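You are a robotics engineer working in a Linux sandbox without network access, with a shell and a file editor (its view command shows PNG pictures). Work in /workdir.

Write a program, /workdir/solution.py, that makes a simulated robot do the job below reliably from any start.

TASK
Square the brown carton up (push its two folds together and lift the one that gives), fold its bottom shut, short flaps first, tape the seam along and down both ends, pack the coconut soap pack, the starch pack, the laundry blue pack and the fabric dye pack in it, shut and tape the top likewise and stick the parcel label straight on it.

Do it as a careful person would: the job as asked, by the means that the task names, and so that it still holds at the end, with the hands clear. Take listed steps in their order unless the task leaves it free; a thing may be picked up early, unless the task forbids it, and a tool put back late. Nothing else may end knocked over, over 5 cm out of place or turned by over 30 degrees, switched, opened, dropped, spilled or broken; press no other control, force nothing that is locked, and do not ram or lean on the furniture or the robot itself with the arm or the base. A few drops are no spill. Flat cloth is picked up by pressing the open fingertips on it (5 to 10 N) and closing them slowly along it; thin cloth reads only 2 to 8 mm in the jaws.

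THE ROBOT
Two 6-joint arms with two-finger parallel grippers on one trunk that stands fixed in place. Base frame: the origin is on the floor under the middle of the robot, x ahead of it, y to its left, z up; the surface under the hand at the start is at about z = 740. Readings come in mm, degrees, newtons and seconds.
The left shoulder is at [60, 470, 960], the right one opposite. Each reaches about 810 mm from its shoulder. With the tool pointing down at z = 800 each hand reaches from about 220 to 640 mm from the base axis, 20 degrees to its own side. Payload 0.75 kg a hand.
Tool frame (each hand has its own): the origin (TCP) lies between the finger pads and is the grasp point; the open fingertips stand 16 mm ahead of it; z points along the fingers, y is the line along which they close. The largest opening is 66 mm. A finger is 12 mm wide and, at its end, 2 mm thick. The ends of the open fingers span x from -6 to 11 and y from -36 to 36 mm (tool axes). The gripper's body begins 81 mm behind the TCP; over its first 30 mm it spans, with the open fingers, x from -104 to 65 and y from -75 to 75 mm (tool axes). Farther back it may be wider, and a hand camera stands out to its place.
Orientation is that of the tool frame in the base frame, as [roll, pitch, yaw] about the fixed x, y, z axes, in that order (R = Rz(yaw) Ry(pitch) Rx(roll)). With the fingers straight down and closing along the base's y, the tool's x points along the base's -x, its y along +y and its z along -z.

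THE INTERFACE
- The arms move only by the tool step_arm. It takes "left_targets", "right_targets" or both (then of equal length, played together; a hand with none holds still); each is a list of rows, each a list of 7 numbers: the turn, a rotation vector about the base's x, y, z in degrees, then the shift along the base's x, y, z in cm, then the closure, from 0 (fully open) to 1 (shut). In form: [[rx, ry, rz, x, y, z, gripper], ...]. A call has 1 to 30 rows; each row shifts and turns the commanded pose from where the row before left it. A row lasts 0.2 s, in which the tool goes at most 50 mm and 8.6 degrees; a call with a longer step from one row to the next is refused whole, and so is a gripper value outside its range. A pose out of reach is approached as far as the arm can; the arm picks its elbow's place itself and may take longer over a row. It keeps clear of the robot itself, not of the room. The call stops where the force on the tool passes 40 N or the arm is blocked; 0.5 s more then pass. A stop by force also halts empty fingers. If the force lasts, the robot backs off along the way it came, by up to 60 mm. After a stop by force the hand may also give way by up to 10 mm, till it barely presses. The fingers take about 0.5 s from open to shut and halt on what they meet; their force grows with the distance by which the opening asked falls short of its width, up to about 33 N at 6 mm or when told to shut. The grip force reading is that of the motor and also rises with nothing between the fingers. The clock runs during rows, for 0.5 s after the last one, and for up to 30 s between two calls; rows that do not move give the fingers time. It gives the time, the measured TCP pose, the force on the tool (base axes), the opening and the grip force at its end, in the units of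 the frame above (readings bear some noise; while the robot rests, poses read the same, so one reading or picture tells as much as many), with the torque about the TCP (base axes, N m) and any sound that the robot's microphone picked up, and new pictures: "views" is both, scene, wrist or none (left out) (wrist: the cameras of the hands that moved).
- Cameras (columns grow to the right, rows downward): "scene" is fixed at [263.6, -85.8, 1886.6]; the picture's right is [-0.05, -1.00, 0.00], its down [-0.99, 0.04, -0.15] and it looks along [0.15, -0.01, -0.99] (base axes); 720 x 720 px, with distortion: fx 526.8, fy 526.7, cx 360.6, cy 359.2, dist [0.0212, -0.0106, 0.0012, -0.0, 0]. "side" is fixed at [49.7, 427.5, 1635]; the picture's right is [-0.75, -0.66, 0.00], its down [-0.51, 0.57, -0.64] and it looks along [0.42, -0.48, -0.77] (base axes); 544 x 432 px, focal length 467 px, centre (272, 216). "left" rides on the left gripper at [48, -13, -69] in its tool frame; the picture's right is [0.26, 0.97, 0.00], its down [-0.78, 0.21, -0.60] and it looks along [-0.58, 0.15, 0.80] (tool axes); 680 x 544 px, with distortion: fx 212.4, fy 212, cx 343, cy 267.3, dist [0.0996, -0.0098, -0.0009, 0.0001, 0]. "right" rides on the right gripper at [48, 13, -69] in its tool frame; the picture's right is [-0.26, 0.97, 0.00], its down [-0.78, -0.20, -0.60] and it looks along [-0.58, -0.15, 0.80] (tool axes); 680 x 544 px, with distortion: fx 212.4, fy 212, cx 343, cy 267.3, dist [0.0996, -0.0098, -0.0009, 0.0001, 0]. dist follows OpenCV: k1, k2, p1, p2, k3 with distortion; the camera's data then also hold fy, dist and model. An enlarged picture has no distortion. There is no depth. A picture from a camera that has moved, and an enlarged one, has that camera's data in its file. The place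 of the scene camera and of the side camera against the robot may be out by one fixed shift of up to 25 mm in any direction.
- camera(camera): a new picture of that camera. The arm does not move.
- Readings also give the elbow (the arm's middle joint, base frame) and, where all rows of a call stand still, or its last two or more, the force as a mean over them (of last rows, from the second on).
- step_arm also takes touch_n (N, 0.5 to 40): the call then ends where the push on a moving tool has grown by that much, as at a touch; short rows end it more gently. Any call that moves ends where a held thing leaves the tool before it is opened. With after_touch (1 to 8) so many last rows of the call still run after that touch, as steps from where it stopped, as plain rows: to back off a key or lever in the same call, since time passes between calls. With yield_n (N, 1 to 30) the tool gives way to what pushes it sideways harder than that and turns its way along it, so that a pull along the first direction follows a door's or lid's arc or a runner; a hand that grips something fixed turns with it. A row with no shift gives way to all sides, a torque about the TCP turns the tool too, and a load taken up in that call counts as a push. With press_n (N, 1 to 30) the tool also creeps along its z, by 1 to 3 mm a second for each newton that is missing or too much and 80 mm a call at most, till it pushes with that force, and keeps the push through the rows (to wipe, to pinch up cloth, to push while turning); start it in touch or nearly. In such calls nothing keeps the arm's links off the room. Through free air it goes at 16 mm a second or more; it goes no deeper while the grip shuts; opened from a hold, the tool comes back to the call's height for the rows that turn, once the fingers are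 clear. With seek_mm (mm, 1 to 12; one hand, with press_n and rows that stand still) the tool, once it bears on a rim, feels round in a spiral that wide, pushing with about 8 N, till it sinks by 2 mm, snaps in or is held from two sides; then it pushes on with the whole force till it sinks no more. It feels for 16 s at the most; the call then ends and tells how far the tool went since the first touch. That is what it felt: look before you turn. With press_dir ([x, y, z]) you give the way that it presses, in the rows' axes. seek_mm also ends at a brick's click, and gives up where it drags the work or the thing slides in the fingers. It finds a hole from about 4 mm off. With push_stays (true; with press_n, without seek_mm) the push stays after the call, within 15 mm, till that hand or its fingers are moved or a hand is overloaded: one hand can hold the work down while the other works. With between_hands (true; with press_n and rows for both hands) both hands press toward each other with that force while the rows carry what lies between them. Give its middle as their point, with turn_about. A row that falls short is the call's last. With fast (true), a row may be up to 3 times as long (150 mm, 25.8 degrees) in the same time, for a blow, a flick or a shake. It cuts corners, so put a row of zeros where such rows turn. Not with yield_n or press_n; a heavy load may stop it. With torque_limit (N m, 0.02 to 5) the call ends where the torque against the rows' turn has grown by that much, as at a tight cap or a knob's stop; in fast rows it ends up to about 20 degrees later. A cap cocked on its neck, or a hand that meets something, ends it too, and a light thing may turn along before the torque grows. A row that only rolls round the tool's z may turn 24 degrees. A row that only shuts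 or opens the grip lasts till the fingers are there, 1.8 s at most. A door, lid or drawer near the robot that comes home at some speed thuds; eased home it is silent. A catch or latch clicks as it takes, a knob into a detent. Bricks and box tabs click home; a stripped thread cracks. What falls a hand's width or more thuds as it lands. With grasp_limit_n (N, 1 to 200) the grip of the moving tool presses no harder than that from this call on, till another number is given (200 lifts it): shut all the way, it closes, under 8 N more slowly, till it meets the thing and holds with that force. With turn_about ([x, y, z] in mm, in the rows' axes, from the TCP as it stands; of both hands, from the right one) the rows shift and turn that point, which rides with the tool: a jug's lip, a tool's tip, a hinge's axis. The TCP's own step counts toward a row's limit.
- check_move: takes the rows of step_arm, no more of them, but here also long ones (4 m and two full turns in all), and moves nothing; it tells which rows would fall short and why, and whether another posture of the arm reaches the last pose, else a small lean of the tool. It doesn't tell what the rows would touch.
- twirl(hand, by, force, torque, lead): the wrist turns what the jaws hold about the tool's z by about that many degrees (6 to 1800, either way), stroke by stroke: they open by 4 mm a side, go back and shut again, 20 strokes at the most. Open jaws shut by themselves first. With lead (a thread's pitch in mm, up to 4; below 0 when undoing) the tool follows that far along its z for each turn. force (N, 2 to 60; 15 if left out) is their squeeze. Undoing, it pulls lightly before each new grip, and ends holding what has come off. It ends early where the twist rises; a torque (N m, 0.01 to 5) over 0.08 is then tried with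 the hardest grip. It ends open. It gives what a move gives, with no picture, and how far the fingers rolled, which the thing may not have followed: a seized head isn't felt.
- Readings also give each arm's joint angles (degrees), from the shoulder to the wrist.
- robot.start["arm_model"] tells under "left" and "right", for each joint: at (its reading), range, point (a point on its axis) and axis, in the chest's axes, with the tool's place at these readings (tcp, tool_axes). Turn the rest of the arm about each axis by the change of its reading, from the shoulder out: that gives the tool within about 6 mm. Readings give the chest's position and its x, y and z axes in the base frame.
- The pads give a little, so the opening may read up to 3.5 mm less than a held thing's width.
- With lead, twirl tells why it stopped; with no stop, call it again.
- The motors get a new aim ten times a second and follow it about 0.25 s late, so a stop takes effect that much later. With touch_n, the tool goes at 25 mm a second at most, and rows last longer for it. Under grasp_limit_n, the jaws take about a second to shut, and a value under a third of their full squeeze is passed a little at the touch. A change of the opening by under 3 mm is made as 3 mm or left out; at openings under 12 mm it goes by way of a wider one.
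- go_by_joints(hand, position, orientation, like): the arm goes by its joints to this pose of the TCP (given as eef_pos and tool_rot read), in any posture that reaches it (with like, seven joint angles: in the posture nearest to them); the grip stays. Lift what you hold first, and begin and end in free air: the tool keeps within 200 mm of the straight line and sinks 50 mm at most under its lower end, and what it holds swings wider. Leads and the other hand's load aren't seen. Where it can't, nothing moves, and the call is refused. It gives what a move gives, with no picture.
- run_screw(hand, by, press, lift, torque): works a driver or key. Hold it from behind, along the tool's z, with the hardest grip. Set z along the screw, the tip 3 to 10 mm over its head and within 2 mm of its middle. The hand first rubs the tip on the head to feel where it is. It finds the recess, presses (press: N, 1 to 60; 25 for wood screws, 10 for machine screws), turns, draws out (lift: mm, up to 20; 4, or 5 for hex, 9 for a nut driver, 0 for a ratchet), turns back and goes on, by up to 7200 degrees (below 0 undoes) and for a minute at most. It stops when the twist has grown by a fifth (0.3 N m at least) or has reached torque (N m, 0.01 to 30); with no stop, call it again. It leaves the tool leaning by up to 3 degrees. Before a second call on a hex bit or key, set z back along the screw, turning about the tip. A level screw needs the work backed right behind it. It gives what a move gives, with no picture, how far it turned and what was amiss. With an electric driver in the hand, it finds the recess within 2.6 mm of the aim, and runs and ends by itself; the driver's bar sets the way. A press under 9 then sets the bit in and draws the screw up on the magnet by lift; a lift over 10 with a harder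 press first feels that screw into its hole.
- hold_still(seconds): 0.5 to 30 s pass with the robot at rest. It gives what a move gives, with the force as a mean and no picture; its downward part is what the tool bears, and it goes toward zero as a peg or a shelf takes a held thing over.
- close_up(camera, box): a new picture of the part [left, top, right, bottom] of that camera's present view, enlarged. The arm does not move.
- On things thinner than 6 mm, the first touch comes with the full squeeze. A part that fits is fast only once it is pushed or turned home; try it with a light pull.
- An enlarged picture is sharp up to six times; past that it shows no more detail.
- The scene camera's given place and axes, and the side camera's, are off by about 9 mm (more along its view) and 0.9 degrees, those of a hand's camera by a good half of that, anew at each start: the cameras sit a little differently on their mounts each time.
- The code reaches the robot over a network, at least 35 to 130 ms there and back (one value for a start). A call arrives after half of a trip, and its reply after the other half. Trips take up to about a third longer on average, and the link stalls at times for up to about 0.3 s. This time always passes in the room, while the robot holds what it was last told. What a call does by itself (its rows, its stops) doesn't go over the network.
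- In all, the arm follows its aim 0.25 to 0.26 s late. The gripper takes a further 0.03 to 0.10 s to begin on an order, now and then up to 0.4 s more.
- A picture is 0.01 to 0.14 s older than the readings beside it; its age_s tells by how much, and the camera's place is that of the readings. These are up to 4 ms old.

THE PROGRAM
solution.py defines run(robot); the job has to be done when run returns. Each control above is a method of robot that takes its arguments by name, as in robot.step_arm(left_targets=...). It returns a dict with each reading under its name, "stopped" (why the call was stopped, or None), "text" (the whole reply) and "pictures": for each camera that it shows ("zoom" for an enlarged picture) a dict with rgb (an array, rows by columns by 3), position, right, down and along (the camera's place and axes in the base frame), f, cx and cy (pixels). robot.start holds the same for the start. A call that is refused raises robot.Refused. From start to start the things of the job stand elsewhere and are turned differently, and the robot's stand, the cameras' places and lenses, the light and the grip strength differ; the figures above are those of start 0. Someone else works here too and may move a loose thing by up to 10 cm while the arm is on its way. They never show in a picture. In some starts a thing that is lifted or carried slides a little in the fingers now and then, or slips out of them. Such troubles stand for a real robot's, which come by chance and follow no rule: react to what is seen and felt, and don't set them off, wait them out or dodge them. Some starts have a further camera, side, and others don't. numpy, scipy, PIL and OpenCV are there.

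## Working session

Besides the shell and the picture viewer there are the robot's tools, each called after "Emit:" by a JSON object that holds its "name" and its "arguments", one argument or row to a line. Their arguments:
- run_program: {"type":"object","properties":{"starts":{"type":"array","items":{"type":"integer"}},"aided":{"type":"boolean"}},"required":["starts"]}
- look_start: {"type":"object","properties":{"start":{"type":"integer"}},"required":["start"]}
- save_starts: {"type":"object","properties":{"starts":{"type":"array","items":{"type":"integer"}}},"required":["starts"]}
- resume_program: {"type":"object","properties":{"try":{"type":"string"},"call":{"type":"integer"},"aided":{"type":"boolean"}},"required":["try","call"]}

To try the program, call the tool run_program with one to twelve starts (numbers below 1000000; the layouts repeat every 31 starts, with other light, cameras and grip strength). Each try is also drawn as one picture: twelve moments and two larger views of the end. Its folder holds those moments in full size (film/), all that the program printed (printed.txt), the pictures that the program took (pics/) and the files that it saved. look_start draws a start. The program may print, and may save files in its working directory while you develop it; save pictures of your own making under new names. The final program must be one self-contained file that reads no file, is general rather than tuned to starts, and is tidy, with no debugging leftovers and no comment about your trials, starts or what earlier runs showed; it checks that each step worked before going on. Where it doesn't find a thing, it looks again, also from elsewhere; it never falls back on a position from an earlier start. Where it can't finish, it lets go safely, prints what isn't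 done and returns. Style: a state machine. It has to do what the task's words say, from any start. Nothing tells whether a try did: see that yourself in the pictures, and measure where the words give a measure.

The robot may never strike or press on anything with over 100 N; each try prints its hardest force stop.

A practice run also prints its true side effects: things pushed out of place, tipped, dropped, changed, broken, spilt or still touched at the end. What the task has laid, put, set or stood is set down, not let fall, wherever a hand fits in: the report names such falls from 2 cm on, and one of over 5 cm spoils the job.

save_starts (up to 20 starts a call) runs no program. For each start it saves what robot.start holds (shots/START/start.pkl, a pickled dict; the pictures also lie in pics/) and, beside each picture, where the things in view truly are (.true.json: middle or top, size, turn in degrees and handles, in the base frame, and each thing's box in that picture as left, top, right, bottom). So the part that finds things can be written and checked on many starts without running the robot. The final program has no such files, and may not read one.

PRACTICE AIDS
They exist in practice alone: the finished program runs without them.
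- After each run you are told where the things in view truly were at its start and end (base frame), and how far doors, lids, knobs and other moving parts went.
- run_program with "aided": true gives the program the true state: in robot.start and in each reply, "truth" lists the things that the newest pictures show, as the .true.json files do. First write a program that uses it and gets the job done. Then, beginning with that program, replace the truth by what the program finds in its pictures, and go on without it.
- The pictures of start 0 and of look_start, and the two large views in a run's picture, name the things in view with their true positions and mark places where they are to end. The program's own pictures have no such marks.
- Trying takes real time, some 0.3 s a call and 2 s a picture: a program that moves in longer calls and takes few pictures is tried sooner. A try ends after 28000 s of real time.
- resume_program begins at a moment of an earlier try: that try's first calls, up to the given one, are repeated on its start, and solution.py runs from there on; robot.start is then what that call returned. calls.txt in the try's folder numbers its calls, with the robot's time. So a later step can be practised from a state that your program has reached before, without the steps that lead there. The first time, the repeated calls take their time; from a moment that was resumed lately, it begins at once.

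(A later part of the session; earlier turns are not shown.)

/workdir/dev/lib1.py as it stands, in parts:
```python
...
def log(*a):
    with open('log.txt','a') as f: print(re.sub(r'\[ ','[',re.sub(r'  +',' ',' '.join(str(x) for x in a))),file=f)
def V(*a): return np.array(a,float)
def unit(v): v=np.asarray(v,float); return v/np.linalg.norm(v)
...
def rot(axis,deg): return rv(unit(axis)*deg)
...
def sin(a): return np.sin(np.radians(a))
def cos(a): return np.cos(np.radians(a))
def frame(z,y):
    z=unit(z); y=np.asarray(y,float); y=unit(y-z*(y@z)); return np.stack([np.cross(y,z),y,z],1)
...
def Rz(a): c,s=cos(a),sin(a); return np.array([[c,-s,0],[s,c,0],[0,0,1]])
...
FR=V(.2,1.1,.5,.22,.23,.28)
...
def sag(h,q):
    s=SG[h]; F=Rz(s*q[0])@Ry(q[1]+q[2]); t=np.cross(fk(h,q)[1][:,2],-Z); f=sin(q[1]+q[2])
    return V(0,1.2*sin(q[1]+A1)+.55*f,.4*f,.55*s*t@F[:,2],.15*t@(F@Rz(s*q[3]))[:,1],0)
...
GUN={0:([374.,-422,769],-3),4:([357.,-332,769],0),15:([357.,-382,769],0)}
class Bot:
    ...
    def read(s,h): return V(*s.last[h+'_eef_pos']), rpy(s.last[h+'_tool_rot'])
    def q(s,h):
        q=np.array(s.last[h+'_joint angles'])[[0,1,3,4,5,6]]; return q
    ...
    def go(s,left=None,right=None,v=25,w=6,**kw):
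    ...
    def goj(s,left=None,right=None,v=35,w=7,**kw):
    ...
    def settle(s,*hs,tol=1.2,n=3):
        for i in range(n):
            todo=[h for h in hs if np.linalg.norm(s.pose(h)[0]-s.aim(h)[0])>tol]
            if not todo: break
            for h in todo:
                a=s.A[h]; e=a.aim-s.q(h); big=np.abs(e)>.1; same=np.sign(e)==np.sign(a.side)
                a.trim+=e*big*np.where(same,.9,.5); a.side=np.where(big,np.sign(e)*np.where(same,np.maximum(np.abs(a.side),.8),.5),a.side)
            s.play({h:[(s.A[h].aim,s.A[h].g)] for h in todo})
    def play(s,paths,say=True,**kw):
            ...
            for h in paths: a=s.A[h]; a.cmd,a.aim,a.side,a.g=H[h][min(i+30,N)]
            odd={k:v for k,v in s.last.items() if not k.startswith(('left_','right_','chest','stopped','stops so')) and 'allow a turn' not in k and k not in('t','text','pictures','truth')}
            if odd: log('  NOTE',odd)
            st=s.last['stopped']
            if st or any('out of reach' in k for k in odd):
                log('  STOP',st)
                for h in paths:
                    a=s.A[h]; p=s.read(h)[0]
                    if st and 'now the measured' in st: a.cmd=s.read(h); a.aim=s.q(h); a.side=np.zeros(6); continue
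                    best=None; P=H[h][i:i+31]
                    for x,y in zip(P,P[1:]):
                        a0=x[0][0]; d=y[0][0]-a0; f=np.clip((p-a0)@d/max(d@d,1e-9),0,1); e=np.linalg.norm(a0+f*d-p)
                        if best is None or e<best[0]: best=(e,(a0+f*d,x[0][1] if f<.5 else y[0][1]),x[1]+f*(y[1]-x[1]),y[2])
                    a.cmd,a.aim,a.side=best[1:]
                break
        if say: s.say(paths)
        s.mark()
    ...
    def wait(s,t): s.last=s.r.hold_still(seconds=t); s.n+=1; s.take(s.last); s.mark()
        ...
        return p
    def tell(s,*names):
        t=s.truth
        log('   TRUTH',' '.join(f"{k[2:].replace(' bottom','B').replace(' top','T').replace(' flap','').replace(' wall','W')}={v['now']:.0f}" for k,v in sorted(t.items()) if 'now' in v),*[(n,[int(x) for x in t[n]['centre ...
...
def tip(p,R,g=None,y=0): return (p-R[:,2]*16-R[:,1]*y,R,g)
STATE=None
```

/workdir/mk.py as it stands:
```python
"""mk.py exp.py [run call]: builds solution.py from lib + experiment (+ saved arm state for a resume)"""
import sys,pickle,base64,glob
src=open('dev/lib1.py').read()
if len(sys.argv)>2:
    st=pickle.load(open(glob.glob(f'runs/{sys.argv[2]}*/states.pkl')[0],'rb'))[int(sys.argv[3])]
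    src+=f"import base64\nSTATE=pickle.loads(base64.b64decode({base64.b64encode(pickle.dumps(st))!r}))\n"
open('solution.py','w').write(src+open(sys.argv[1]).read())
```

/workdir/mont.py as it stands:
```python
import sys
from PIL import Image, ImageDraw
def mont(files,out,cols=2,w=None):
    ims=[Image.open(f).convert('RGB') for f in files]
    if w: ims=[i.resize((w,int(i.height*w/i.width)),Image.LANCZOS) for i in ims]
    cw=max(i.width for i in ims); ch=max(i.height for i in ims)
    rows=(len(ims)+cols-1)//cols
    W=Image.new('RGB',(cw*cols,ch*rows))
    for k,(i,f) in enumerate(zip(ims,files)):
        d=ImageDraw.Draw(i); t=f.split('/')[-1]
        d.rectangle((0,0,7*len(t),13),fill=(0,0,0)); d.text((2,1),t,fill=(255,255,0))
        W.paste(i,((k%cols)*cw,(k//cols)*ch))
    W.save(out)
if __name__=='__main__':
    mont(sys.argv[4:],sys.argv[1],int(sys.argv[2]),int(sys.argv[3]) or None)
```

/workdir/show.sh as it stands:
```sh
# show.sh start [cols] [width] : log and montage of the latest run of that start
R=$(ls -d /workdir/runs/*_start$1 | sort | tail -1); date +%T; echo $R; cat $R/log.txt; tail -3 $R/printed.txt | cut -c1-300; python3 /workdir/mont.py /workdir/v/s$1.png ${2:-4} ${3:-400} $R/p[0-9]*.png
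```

View /workdir/v/s0.png

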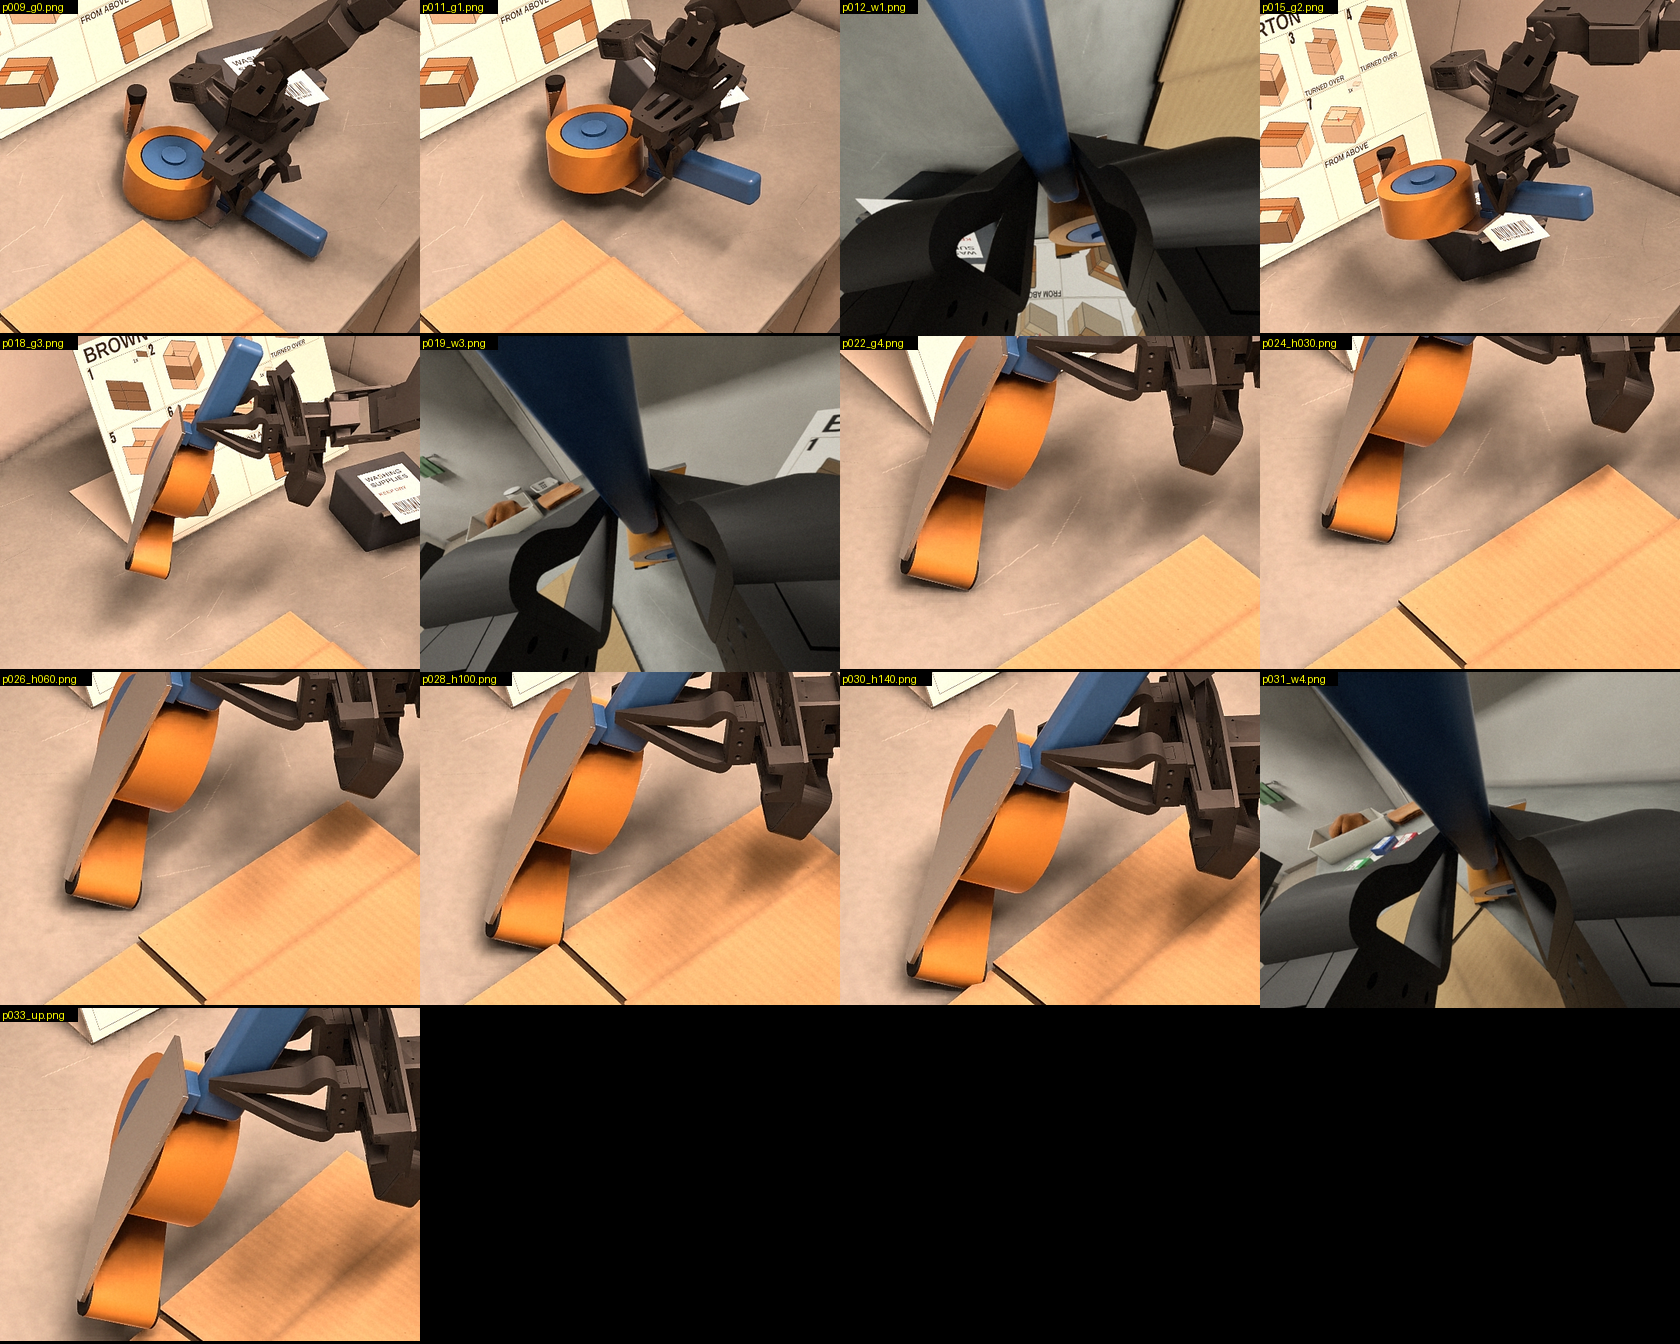

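View /workdir/v/s15.png

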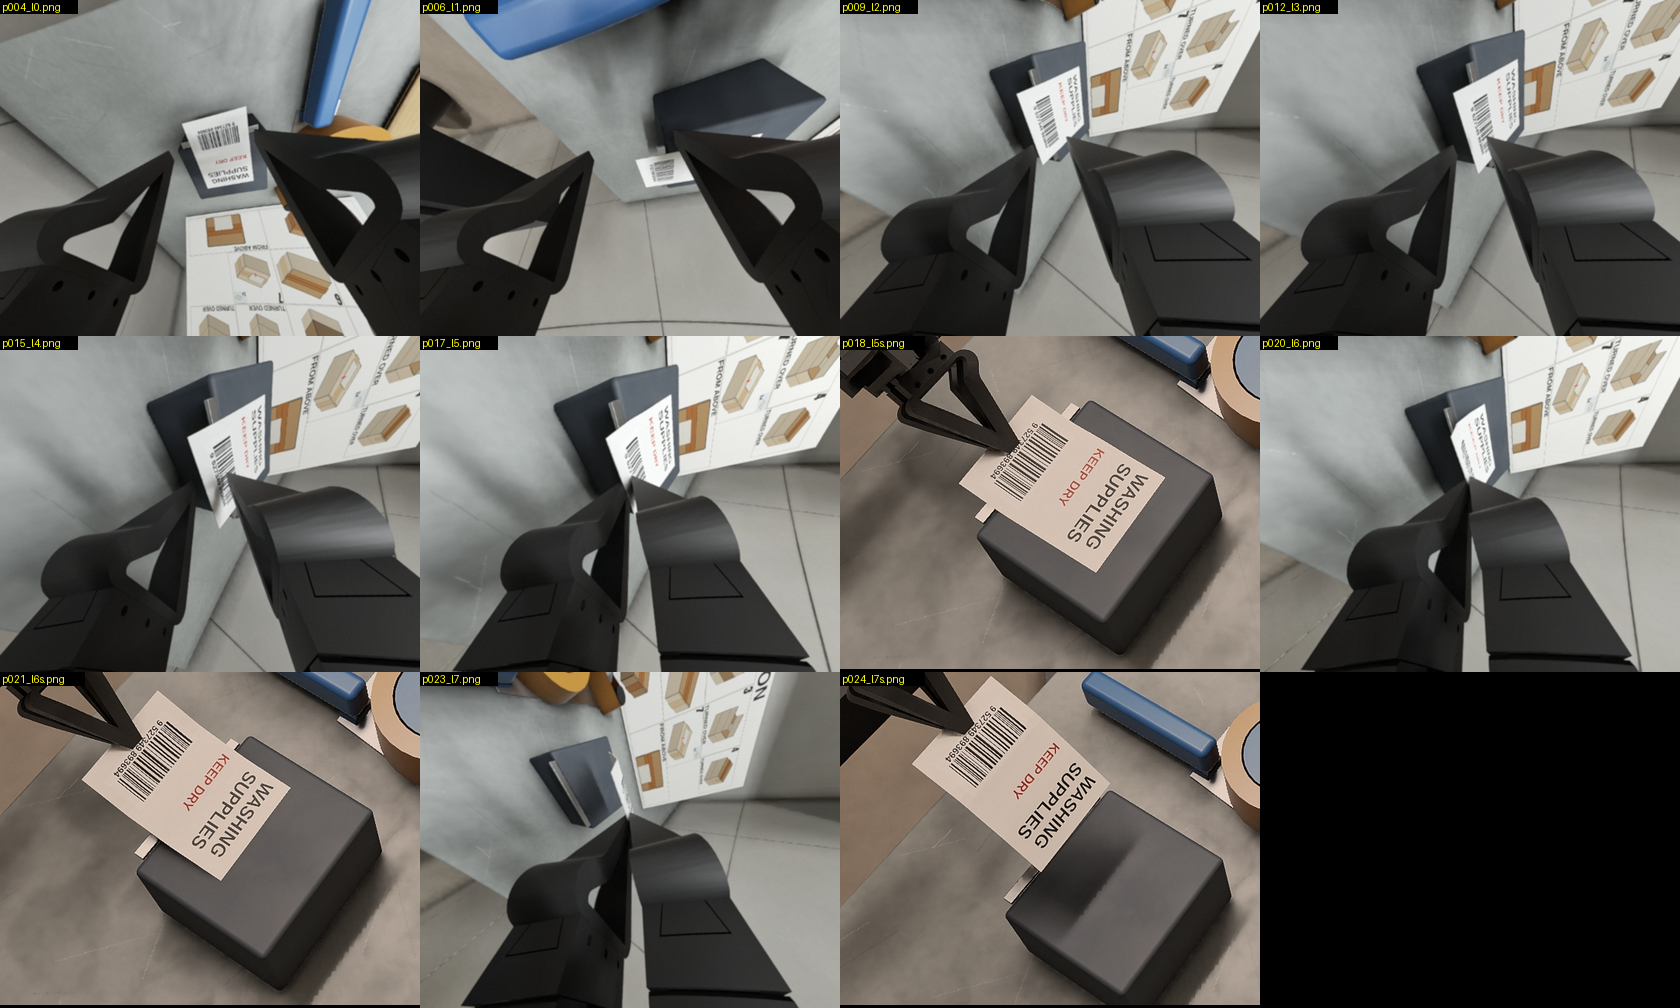

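```bash
cd /workdir
python3 - <<'E'
s=open('dev/lib1.py').read()
s=s.replace("a.cmd=s.read(h); a.aim=s.q(h); a.side=np.zeros(6); continue","a.cmd=s.read(h); a.aim=s.q(h); a.side=np.clip(sag(h,a.aim)/FR,-1,1); a.trim*=0; continue")
s=s.replace("a.trim+=e*big*np.where(same,.9,.5);","a.trim=np.clip(a.trim+e*big*np.where(same,.9,.5),-.7,.7);")
s=s.replace("    def tell(s,*names):","""    def carton(s):
        t=s.truth; c=V(*t['c']['centre']); v=V(*t['c inside']['top'])-c
        W=[V(*x['axis']) for k,x in t.items() if k.endswith(' wall')]; W=unit(np.mean([x*np.sign(-x@v) for x in W],0))
        n=unit(v-W*(v@W)); return c,np.cross(W,n),W,n
    def tell(s,*names):""")
open('dev/lib1.py','w').write(s)
E
cat > dev/e8.py <<'E'
def square(b):
    c=b.M['T0']['c']; C=V(*c['centre']); C[2]=740; u=Rz(c['yaw'])@X; w=np.cross(Z,u)
    P=lambda a,z,s=0: C+u*a+Z*z+w*s
    look=lambda n: b.look(n,P(30,60),cam='side')
    RL=frame(-Z*cos(24)+u*sin(24),-u); rr=lambda t: frame(-Z*cos(t)-u*sin(t),-w); RR=rr(10)
    b.goj(left=tip(P(-118,100),RL,1.0),right=tip(P(276,100),RR,0.))
    b.go(left=tip(P(-118,15),RL),right=tip(P(276,15),RR),v=15)
    b.go(left=tip(P(-118,-1),RL),right=tip(P(276,3),RR),v=5)
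    b.go(right=tip(P(246,3),RR),v=5); look('b')
    arc=lambda a: tip(P(118+150*cos(a)-np.interp(a,[0,20,45,70],[24,24,12,8]),max(3,150*sin(a)-10)),rr(np.interp(a,[20,60],[10,25])))
    b.go(right=[arc(a) for a in (10,20,30)],v=8); look('s30')
    b.go(right=[arc(a) for a in (40,50,60,70)],v=10); look('s70')
    b.go(right=tip(P(230,150),rr(25)),v=10); look('t0')
    b.go(left=tip(P(-160,100),RL),right=tip(P(230,220),rr(25)),v=15); look('t1')
    b.go(left=tip(P(-160,230),RL))
    RD=frame(-Z*cos(30)+u*sin(30),w)
    for amax in (95,110):
        a0=b.truth['c left wall']['now']; C=V(*b.truth['c']['centre']); C[2]=740
        top=lambda a,d: tip(P(-50+150*cos(a),150*sin(a)+4+d),RD,0.)
        b.goj(left=top(a0,40)); b.go(left=top(a0,-3),v=8)
        b.go(left=[top(a,-3) for a in np.linspace(a0,amax,8)],v=8); look('o%d'%amax)
        b.go(left=[top(a,-3) for a in np.linspace(amax,amax-8,3)]+[top(amax-8,50)],v=8); b.wait(1); look('r%d'%amax)
    b.wait(10); look('r')
def gun(b):
    H,yaw=GUN[b.M['start']]
    for i,(t,d,dz) in enumerate(((0,10,-8),(25,14,-4),(25,10,-9))):
        gx=Rz(yaw)@X; gy=np.cross(Z,gx); R=frame(-Z*cos(t)+gx*sin(t),gy); G=V(*H)+gx*(65.5-d)+Z*dz
        b.goj(right=(G+Z*70,R,0.)); b.go(right=(G,R),v=15)
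        b.go(right=[(None,None,1.)]*4); log('grip',t,d,dz,b.last['right_gripper_force'])
        b.go(right=(G+Z*120,R),v=10); b.wait(2); b.look('g%d'%i,G+gx*50+Z*100,200,also=['gun'])
        if i==2: break
        b.go(right=(G+Z*2,R),v=10); b.go(right=[(None,None,0.)]*3+[(G+Z*70,R)]); b.look('r%d'%i,G+gx*50,200,also=['gun'])
        H,yaw=b.truth['gun']['handles'][0],b.truth['gun']['yaw']
    dr=b.truth['gun']['tilt']; gxx=gx*cos(dr)-Z*sin(dr); Gm=np.stack([gxx,gy,np.cross(gxx,gy)],1); Rin=R.T@Gm
    ro=Rin@V(163+d,-38,-dz)
    a=unit([1,1,0]); s=np.cross(Z,a); G0=np.stack([-Z,-s,-a],1)
    def at(p,t): R=rot(np.cross(Z,s),t)@G0@Rin.T; return (p-R@ro,R)
    S=V(450,-280,740+12.5+12); RL=frame(-Z*cos(25)-Y*sin(25),Y)
    b.goj(right=at(S+Z*120,0),left=tip(V(420,20,850),RL,1.)); b.go(left=tip(V(420,20,742),RL),v=10)
    b.go(right=at(S+Z*15,0),v=15); b.go(right=at(S-Z*2,0),v=4); b.look('g4',S+Z*50,150,also=['gun'])
    for d in (30,60,110): b.go(right=at(S-Z*2+s*d,0),v=8); b.look('h%03d'%d,S+s*70+Z*30,150,also=['gun'])
    b.go(right=at(S+Z*30+s*130,0),v=8); b.look('up',S+s*70+Z*50,150,also=['gun'])
    for t in (-20,-40,-55): b.go(right=at(S+Z*30+s*130,t),v=8); b.look('cut',S+s*70+Z*50,150,also=['gun'])
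    b.go(right=at(S+Z*90+s*150,-20),v=8); b.look('off',S+s*70+Z*50,150,also=['gun'])
def run(robot):
    b=Bot(robot,STATE)
    try: {0:gun,4:square,15:square}[b.M['start']](b)
    except AssertionError as e: log('ERR',e)
E
python3 mk.py dev/e8.py
```

```text
(no output)
```

Emit:
{"name": "run_program", "arguments": {
  "starts": [0,15],
  "aided": true
}}

```text
start 0: the program ran to its end; ended at 77 s after 47 calls; force stops 0; side effects: tape gun is still touched; carton left is still touched; picture: runs/011_start0/film.png
truly, at the start (base frame, mm): brown carton middle [407.0, -59.0, 742.0], turned -99.0 degrees; coconut soap pack middle [347.0, 238.0, 762.0], turned 37.0 degrees; brown carton inside top [363.0, -53.0, 818.0], turned -99.0 degrees; starch pack middle [400.0, 168.0, 761.0], turned 37.0 degrees; laundry blue pack middle [449.0, 315.0, 759.0], turned 37.0 degrees; fabric dye pack middle [502.0, 245.0, 758.0], turned 37.0 degrees; parcel label middle [483.0, -575.0, 815.0], turned -115.0 degrees; goods tray middle [425.0, 241.0, 745.0], turned -53.0 degrees; brown carton back bottom flap middle [296.0, -194.0, 751.0], turned to 0.0 degrees (shut 90.0, open 0.0); brown carton back wall middle [384.0, -208.0, 751.0], turned to 178.0 degrees (shut 90.0, open 0.0); brown carton front bottom flap middle [319.0, -46.0, 742.0], turned to 0.0 degrees (shut 90.0, open 0.0); brown carton left bottom flap middle [328.0, -12.0, 748.0], turned to 0.0 degrees (shut 90.0, open 0.0); brown carton left wall middle [412.0, -25.0, 748.0], turned to 2.0 degrees (shut 90.0, open 0.0); brown carton back top flap middle [472.0, -221.0, 751.0], turned to 0.0 degrees (shut 90.0, open 0.0); brown carton front top flap middle [495.0, -73.0, 742.0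], turned to 0.0 degrees (shut 90.0, open 0.0); brown carton left top flap middle [496.0, -38.0, 748.0], turned to 0.0 degrees (shut 90.0, open 0.0)
truly, at the end (base frame, mm): brown carton middle [411.0, -65.0, 742.0], turned -99.0 degrees; coconut soap pack middle [347.0, 238.0, 762.0], turned 37.0 degrees; brown carton inside top [367.0, -57.0, 818.0], turned -99.0 degrees; starch pack middle [400.0, 168.0, 761.0], turned 37.0 degrees; laundry blue pack middle [449.0, 315.0, 759.0], turned 37.0 degrees; fabric dye pack middle [502.0, 245.0, 758.0], turned 37.0 degrees; parcel label middle [483.0, -575.0, 815.0], turned -115.0 degrees; brown carton left wall middle [416.0, -30.0, 748.0], turned to 2.0 degrees (shut 90.0, open 0.0); blue tape gun middle [408.0, -248.0, 951.0], turned 151.0 degrees; brown carton left bottom flap middle [332.0, -16.0, 748.0], turned to 0.0 degrees (shut 90.0, open 0.0); brown carton left top flap middle [500.0, -44.0, 748.0], turned to 0.0 degrees (shut 90.0, open 0.0); brown carton front bottom flap middle [323.0, -50.0, 742.0], turned to 0.0 degrees (shut 90.0, open 0.0); brown carton front top flap middle [498.0, -79.0, 742.0], turned to 0.1 degrees (shut 90.0, open 0.0); goods tray middle [425.0, 241.0, 745.0], turned -53.0 degrees; brown carton back wall middle [386.0, -212.0, 751.0], turned to 178.0 degrees (shut 90.0, open 0.0); brown carton back bottom flap middle [298.0, -198.0, 751.0], turned to 0.0 degrees (shut 90.0, open 0.0)
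truly, parts that move: brown carton back bottom flap turns from 90 (shut) to 0 (open) degrees: 0 at the start, 0 to 0 on the way, 0 at the end; brown carton back wall turns from 90 (shut) to 0 (open) degrees: 178 at the start, 178 to 178 on the way, 178 at the end; brown carton front bottom flap turns from 90 (shut) to 0 (open) degrees: 0 at the start, 0 to 0 on the way, 0 at the end; brown carton left bottom flap turns from 90 (shut) to 0 (open) degrees: 0 at the start, 0 to 0 on the way, 0 at the end; brown carton left wall turns from 90 (shut) to 0 (open) degrees: 2 at the start, 2 to 2 on the way, 2 at the end; brown carton back top flap turns from 90 (shut) to 0 (open) degrees: 0 at the start, 0 to 0.5 on the way, 0.5 at the end; brown carton front top flap turns from 90 (shut) to 0 (open) degrees: 0 at the start, 0 to 0.1 on the way, 0.1 at the end; brown carton left top flap turns from 90 (shut) to 0 (open) degrees: 0 at the start, 0 to 0 on the way, 0 at the end

start 15: the program ran to its end; ended at 23 s after 16 calls; force stops 1, the hardest at 40 N; side effects: none; picture: runs/011_start15/film.png
truly, at the start (base frame, mm): brown carton middle [446.0, -10.0, 742.0], turned -90.0 degrees; coconut soap pack middle [427.0, 347.0, 762.0], turned -34.0 degrees; brown carton inside top [401.0, -10.0, 818.0], turned -90.0 degrees; starch pack middle [377.0, 274.0, 761.0], turned -34.0 degrees; laundry blue pack middle [533.0, 274.0, 759.0], turned -34.0 degrees; fabric dye pack middle [483.0, 202.0, 758.0], turned -34.0 degrees; parcel label middle [420.0, -522.0, 815.0], turned -90.0 degrees; brown carton back bottom flap middle [357.0, -160.0, 751.0], turned to 0.0 degrees (shut 90.0, open 0.0); brown carton back wall middle [446.0, -160.0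, 751.0], turned to 178.0 degrees (shut 90.0, open 0.0); brown carton front bottom flap middle [357.0, -10.0, 742.0], turned to 0.0 degrees (shut 90.0, open 0.0); brown carton left bottom flap middle [361.0, 25.0, 748.0], turned to 0.0 degrees (shut 90.0, open 0.0); goods tray middle [455.0, 274.0, 745.0], turned -124.0 degrees; brown carton left wall middle [446.0, 25.0, 748.0], turned to 2.0 degrees (shut 90.0, open 0.0); brown carton back top flap middle [535.0, -160.0, 751.0], turned to 0.0 degrees (shut 90.0, open 0.0); brown carton front top flap middle [535.0, -10.0, 742.0], turned to 0.0 degrees (shut 90.0, open 0.0); brown carton left top flap middle [531.0, 25.0, 748.0], turned to 0.0 degrees (shut 90.0, open 0.0)
truly, at the end (base frame, mm): brown carton middle [454.0, -1.0, 742.0], turned -88.0 degrees; coconut soap pack middle [427.0, 347.0, 762.0], turned -34.0 degrees; brown carton inside top [409.0, -2.0, 818.0], turned -88.0 degrees; starch pack middle [377.0, 274.0, 761.0], turned -34.0 degrees; laundry blue pack middle [533.0, 274.0, 759.0], turned -34.0 degrees; fabric dye pack middle [483.0, 202.0, 758.0], turned -34.0 degrees; parcel label middle [420.0, -522.0, 815.0], turned -90.0 degrees; brown carton right wall middle [459.0, -186.0, 744.0], turned to 2.0 degrees (shut 90.0, open 0.0); blue tape gun middle [450.0, -371.0, 769.0], turned -2.0 degrees; brown carton back wall middle [458.0, -151.0, 751.0], turned to 178.0 degrees (shut 90.0, open 0.0); brown carton right bottom flap middle [374.0, -188.0, 744.0], turned to 0.1 degrees (shut 90.0, open 0.0); brown carton back bottom flap middle [369.0, -153.0, 751.0], turned to 0.3 degrees (shut 90.0, open 0.0); brown carton right top flap middle [544.0, -184.0, 744.0], turned to 0.1 degrees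 (shut 90.0, open 0.0); brown carton back top flap middle [547.0, -149.0, 751.0], turned to 0.3 degrees (shut 90.0, open 0.0); goods tray middle [455.0, 274.0, 745.0], turned -124.0 degrees; brown carton left wall middle [453.0, 34.0, 748.0], turned to 2.0 degrees (shut 90.0, open 0.0)
truly, parts that move: brown carton back bottom flap turns from 90 (shut) to 0 (open) degrees: 0 at the start, 0 to 0.3 on the way, 0.3 at the end; brown carton back wall turns from 90 (shut) to 0 (open) degrees: 178 at the start, 178 to 178 on the way, 178 at the end; brown carton front bottom flap turns from 90 (shut) to 0 (open) degrees: 0 at the start, 0 to 0.2 on the way, 0.1 at the end; brown carton left bottom flap turns from 90 (shut) to 0 (open) degrees: 0 at the start, 0 to 0.1 on the way, 0.1 at the end; brown carton left wall turns from 90 (shut) to 0 (open) degrees: 2 at the start, 2 to 2 on the way, 2 at the end; brown carton back top flap turns from 90 (shut) to 0 (open) degrees: 0 at the start, 0 to 0.3 on the way, 0.3 at the end; brown carton front top flap turns from 90 (shut) to 0 (open) degrees: 0 at the start, 0 to 0.3 on the way, 0.1 at the end; brown carton left top flap turns from 90 (shut) to 0 (open) degrees: 0 at the start, 0 to 0.1 on the way, 0.1 at the end
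```

```bash
cd /workdir && sh show.sh 0 4 400 | sed 's/TRUTH.*(.c.,/ T/'; sh show.sh 15 4 400
```

```text
16:13:57
/workdir/runs/011_start0
#3 t5 r p[430 -424 830] e[0 1 -1] er0.4 F[3 0 4] T[2 20 -3] g65.9 q[8 19 112 -2 51 10]
#4 t7 r p[428 -425 760] e[-2 0 -1] er0.4 F[2 -1 10] T[20 25 -5] g65.9 q[8 28 114 -2 40 10]
#5 t9 r p[428 -424 760] e[-1 0 -1] er0.3 F[-1 1 11] T[-4 20 -4] g21.8 q[8 28 114 -2 40 10]
grip 0 10 -8 33.3
#6 t12 r p[428 -424 876] e[-1 1 -5] er0.8 F[0 0 -12] T[-4 6 1] g21.8 q[8 14 109 -2 59 10]
  T [407, -59, 742], -99.0, 0) ('gun', [475, -409, 859], -3.0, 35)
#9 t18 r p[427 -424 762] e[-3 0 -1] er0.5 F[1 0 4] T[3 3 -2] g21.8 q[8 28 114 -2 40 10]
#10 t20 r p[431 -425 833] e[2 0 2] er0.3 F[-2 0 -6] T[-1 -23 3] g65.9 q[8 18 112 -2 51 10]
  T [407, -59, 742], -99.0, 0) ('gun', [469, -409, 769], -3.0, 0)
#12 t22 r p[426 -426 835] e[0 0 0] er0.4 F[10 1 -5] T[-3 14 -7] g65.9 q[10 8 132 -21 18 30]
#13 t24 r p[422 -425 763] e[-4 0 -2] er0.9 F[-5 -1 5] T[-21 6 -10] g65.9 q[10 22 134 -77 7 87]
#14 t25 r p[423 -425 762] e[-4 1 -3] er1.0 F[-4 0 5] T[17 13 1] g21.8 q[10 22 134 -79 6 88]
grip 25 14 -4 32.8
#15 t28 r p[424 -425 880] e[-2 1 -5] er1.2 F[1 -1 -12] T[-3 9 7] g21.8 q[10 1 130 -14 28 22]
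  T [407, -59, 742], -99.0, 0) ('gun', [474, -410, 878], -2.0, 12)
#18 t34 r p[423 -426 764] e[-3 0 -3] er0.7 F[-1 0 0] T[-29 19 -16] g21.8 q[10 21 134 -78 6 88]
#19 t36 r p[429 -425 834] e[2 1 -1] er0.6 F[-1 -1 -8] T[8 -18 4] g65.9 q[10 9 132 -22 17 30]
  T [407, -59, 742], -99.0, 0) ('gun', [470, -411, 769], -3.0, 0)
#21 t37 r p[432 -425 828] e[1 1 -2] er0.4 F[-9 -1 4] T[-12 26 0] g65.9 q[10 10 131 -21 17 30]
#22 t39 r p[430 -428 761] e[-2 -2 1] er0.6 F[-11 -3 14] T[17 2 -1] g65.1 q[10 22 133 -85 6 95]
#23 t40 r p[430 -426 759] e[-1 0 -1] er0.2 F[-6 0 8] T[-18 16 -14] g21.8 q[10 23 133 -88 6 97]
grip 25 10 -9 33.2
#24 t44 r p[429 -428 875] e[-3 -2 -5] er1.2 F[0 -2 -14] T[-6 7 9] g21.8 q[10 3 129 -14 27 22]
  T [407, -59, 742], -99.0, 0) ('gun', [474, -412, 884], -2.0, 2)
#27 t51 l p[421 26 865] e[1 -1 1] er0.1 F[-8 10 2] T[19 15 -12] g0.0 q[45 38 75 23 51 33]
#27 t51 r p[483 -301 1050] e[0 -1 -8] er1.0 F[1 1 -11] T[-8 -2 -3] g21.8 q[9 -5 119 73 35 89]
#28 t54 l p[420 24 763] e[0 -2 7] er0.4 F[-8 9 10] T[22 22 -13] g0.0 q[45 48 77 29 39 25]
#29 t56 r p[483 -303 948] e[0 -2 -4] er1.4 F[1 1 6] T[-6 30 -13] g21.8 q[9 7 128 106 36 51]
#30 t58 r p[488 -303 947] e[5 -2 11] er2.3 F[3 1 15] T[-3 32 -11] g21.8 q[8 8 128 111 37 46]
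  T [410, -64, 742], -99.0, 0) ('gun', [492, -321, 904], 171.0, 88)
#32 t60 r p[466 -281 947] e[4 -2 12] er1.9 F[11 0 3] T[40 3 17] g21.8 q[13 5 132 118 35 42]
  T [410, -64, 742], -99.0, 0) ('gun', [469, -300, 905], -178.0, 88)
#34 t61 r p[444 -259 947] e[3 -1 12] er2.2 F[10 -1 4] T[42 14 23] g21.8 q[18 3 136 126 33 36]
  T [410, -64, 742], -99.0, 0) ('gun', [447, -278, 904], 174.0, 88)
#36 t63 r p[409 -223 947] e[3 0 12] er2.1 F[8 1 5] T[40 7 20] g21.8 q[28 0 139 143 29 26]
  T [410, -64, 742], -99.0, 0) ('gun', [412, -242, 904], 173.0, 88)
#38 t65 r p[391 -211 960] e[-1 -3 -7] er1.2 F[2 -2 -12] T[30 -9 10] g21.8 q[33 -4 139 141 21 30]
  T [410, -64, 742], -99.0, 0) ('gun', [393, -232, 918], -155.0, 86)
#40 t68 r p[431 -249 937] e[-1 0 -7] er0.9 F[-10 -1 -2] T[-14 -1 -19] g21.8 q[16 6 134 110 40 65]
  T [410, -64, 742], -99.0, 0) ('gun', [423, -260, 892], 146.0, 86)
#42 t70 r p[463 -282 896] e[-1 -1 -7] er0.7 F[-11 1 0] T[-26 -12 -21] g21.8 q[4 21 126 102 58 78]
  T [410, -64, 742], -99.0, 0) ('gun', [444, -281, 853], 141.0, 87)
#44 t72 r p[486 -301 872] e[6 -3 9] er1.8 F[-6 -3 14] T[-5 35 5] g21.8 q[-1 32 119 101 69 88]
  T [410, -64, 742], -99.0, 0) ('gun', [460, -291, 835], 141.0, 87)
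#46 t77 r p[416 -237 996] e[-1 -2 -8] er1.0 F[6 1 -9] T[26 1 12] g21.8 q[19 -5 132 96 35 85]
  T [411, -65, 742], -99.0, 0) ('gun', [408, -248, 951], 151.0, 85)
16:13:58
/workdir/runs/011_start15
#3 t7 l p[445 114 855] e[-1 0 0] er0.2 F[-9 7 2] T[19 12 -21] g0.0 q[37 32 88 25 46 21]
#3 t7 r p[446 -290 856] e[0 -1 0] er0.2 F[2 0 4] T[-13 19 8] g66.0 q[20 21 103 14 53 -79]
#4 t8 l p[444 114 768] e[-2 -1 -1] er0.4 F[3 -2 5] T[12 20 -14] g0.0 q[37 41 90 31 36 12]
#4 t8 r p[445 -286 771] e[-1 3 0] er0.7 F[3 1 5] T[-14 20 11] g66.0 q[20 31 106 17 40 -83]
#5 t10 l p[445 113 757] e[-1 -1 4] er0.4 F[-11 11 12] T[17 31 -22] g0.0 q[37 43 90 32 35 11]
#5 t10 r p[445 -286 760] e[-1 3 1] er0.8 F[1 1 8] T[-21 0 15] g66.0 q[20 32 106 18 39 -84]
#6 t11 r p[450 -270 757] e[4 -11 -1] er0.8 F[-12 -14 9] T[8 -3 16] g66.0 q[22 34 102 16 40 -80]
 TRUTH backB=0 backT=0 backW=178 leftB=0 leftT=0 leftW=2 rightB=-0 rightW=2 ('c', [447, -5, 742], -89.0, 0)
#8 t14 r p[452 -261 817] e[6 -18 -4] er1.9 F[12 -7 -4] T[-29 -17 24] g66.0 q[22 27 101 17 47 -79]
 TRUTH backW=178 frontB=0 leftB=0 leftT=0 leftW=2 rightB=-0 rightT=-0 rightW=2 ('c', [450, 0, 760], -90.0, 9)
 STOP stopped in row 12 (right hand): the force on the tool passed its limit at 40 N (the readings are from after the stop); the commanded pose is now the measured one
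#10 t17 r p[470 -245 878] e[0 0 0] er0.0 F[6 1 1] T[2 22 8] g66.0 q[20 22 98 27 52 -87]
 TRUTH backB=0 backT=0 backW=178 frontB=0 frontT=0 leftB=0 leftT=0 leftW=2 rightT=-0 ('c', [457, 6, 778], -87.0, 19)
#12 t19 r p[446 -245 911] e[0 2 6] er0.8 F[13 5 -3] T[-7 -27 -8] g66.0 q[19 16 101 31 56 -88]
 TRUTH backW=178 frontB=0 frontT=0 leftB=0 leftT=0 leftW=2 rightB=0 rightW=2 ('c', [454, -1, 742], -88.0, 0)
#14 t21 l p[454 164 862] e[8 7 7] er1.1 F[10 -6 -4] T[-12 -19 8] g0.0 q[31 27 94 26 46 15]
#14 t21 r p[448 -246 981] e[2 1 6] er0.9 F[1 0 -7] T[11 -19 -14] g66.0 q[19 12 94 28 67 -82]
 TRUTH backW=178 frontB=0 frontT=0 leftB=0 leftT=0 leftW=2 rightW=2 ('c', [454, -1, 742], -88.0, 0)
#16 t23 l p[455 163 994] e[9 7 10] er1.1 F[1 -1 -6] T[-17 -12 7] g0.0 q[31 18 82 20 65 25]
ERR ('unreachable', 'left', array([454. , -92.9, 803.1]), [])
```

View /workdir/v/s0.png

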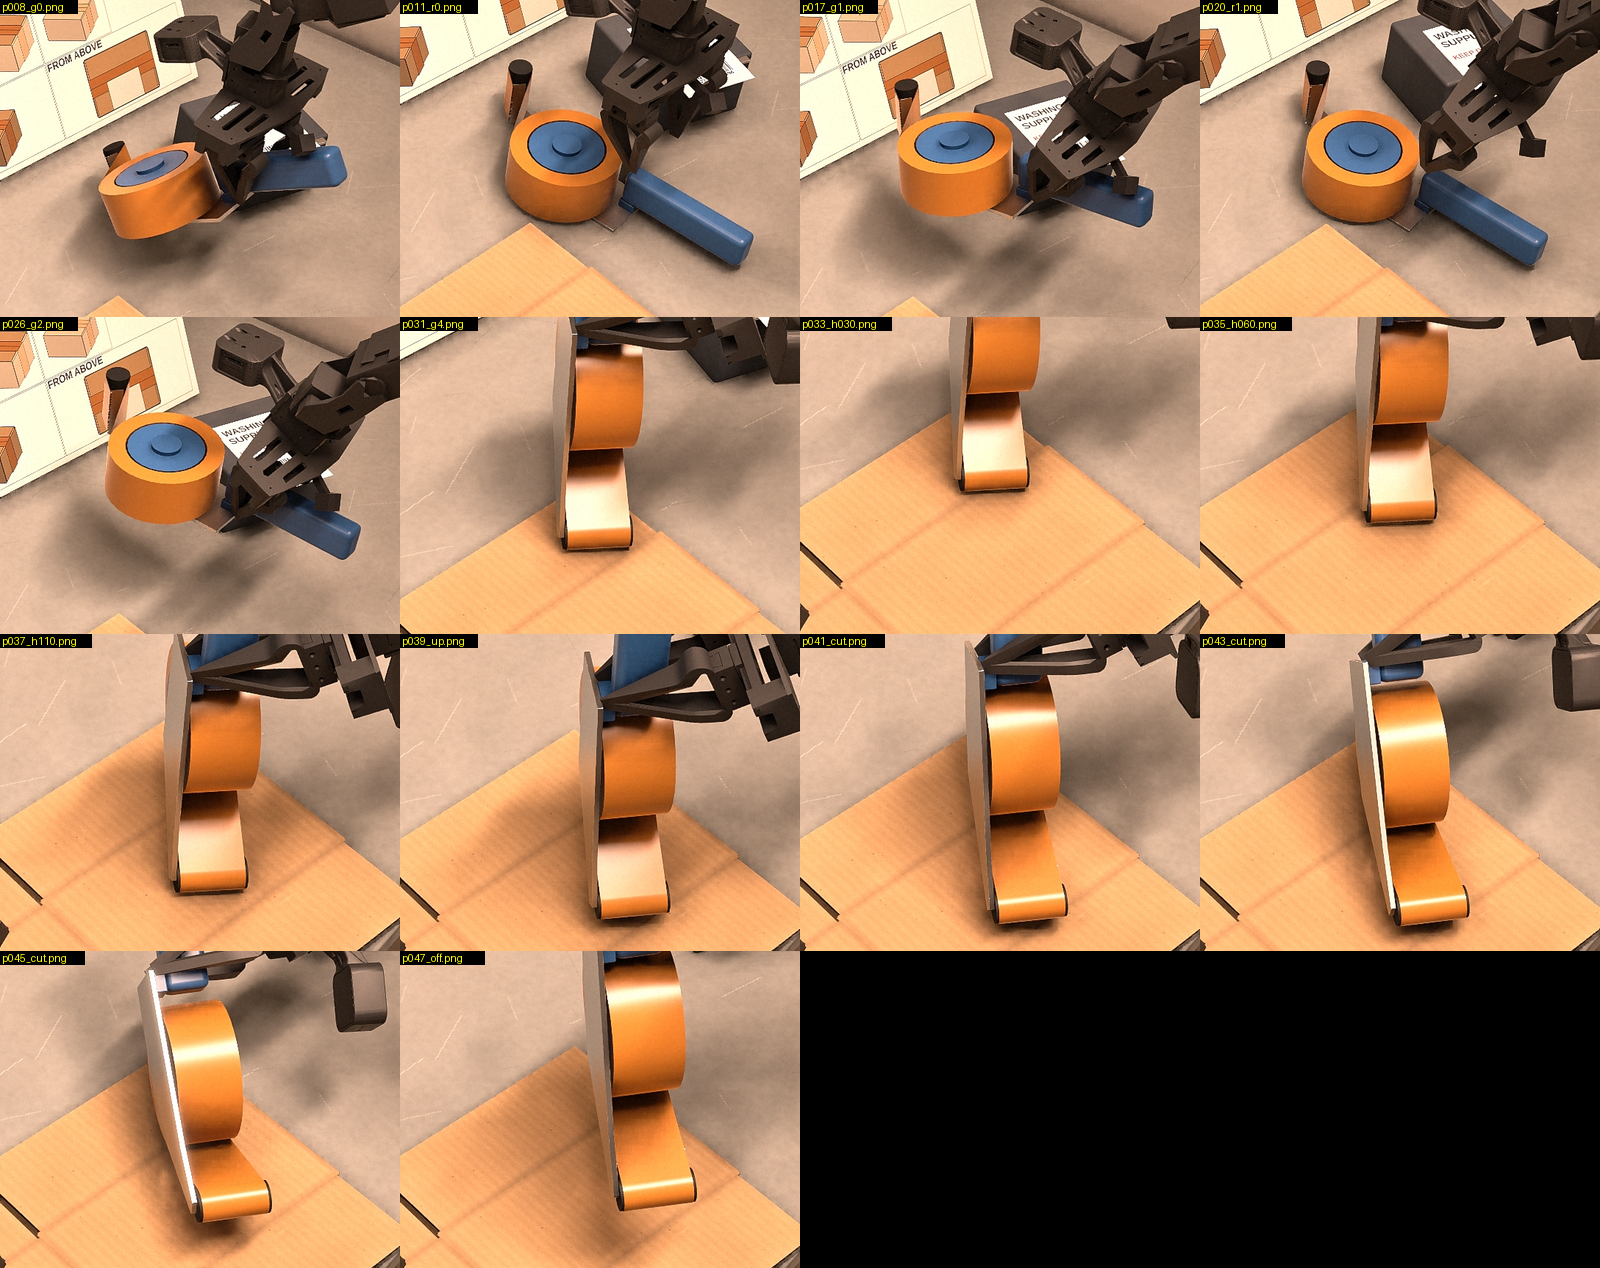

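View /workdir/v/s15.png

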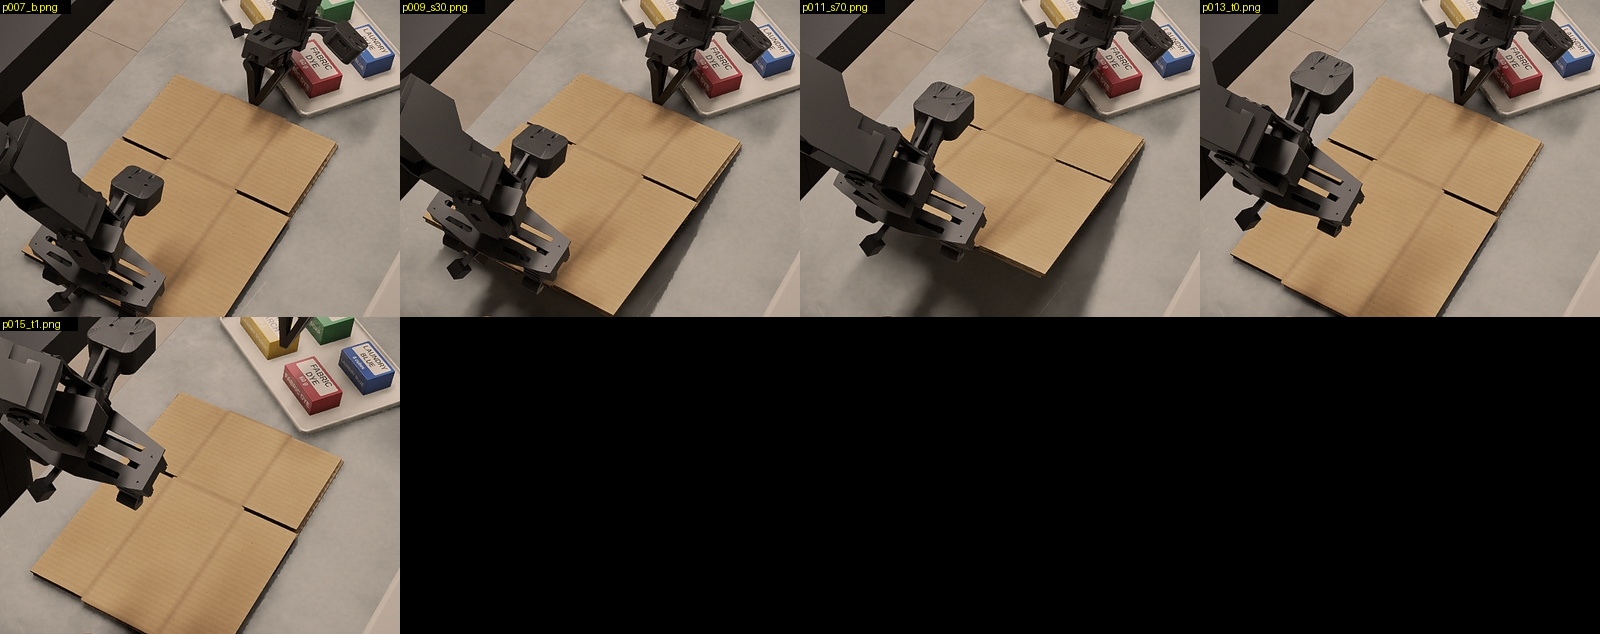

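```bash
cd /workdir && ls runs/011_start0/film; python3 - <<'E'
from PIL import Image
import glob
f=sorted(glob.glob('runs/011_start0/film/*'))
im=Image.open('runs/011_start0/film.png'); print(im.size)
im.crop((0,600,1280,1000)).save('v/a.png')
E
```

```text
00_0s.png
01_5s.png
02_12s.png
03_24s.png
04_31s.png
05_36s.png
06_43s.png
07_51s.png
08_56s.png
09_70s.png
10_77s.png
11_77s.png
(1280, 1000)
```

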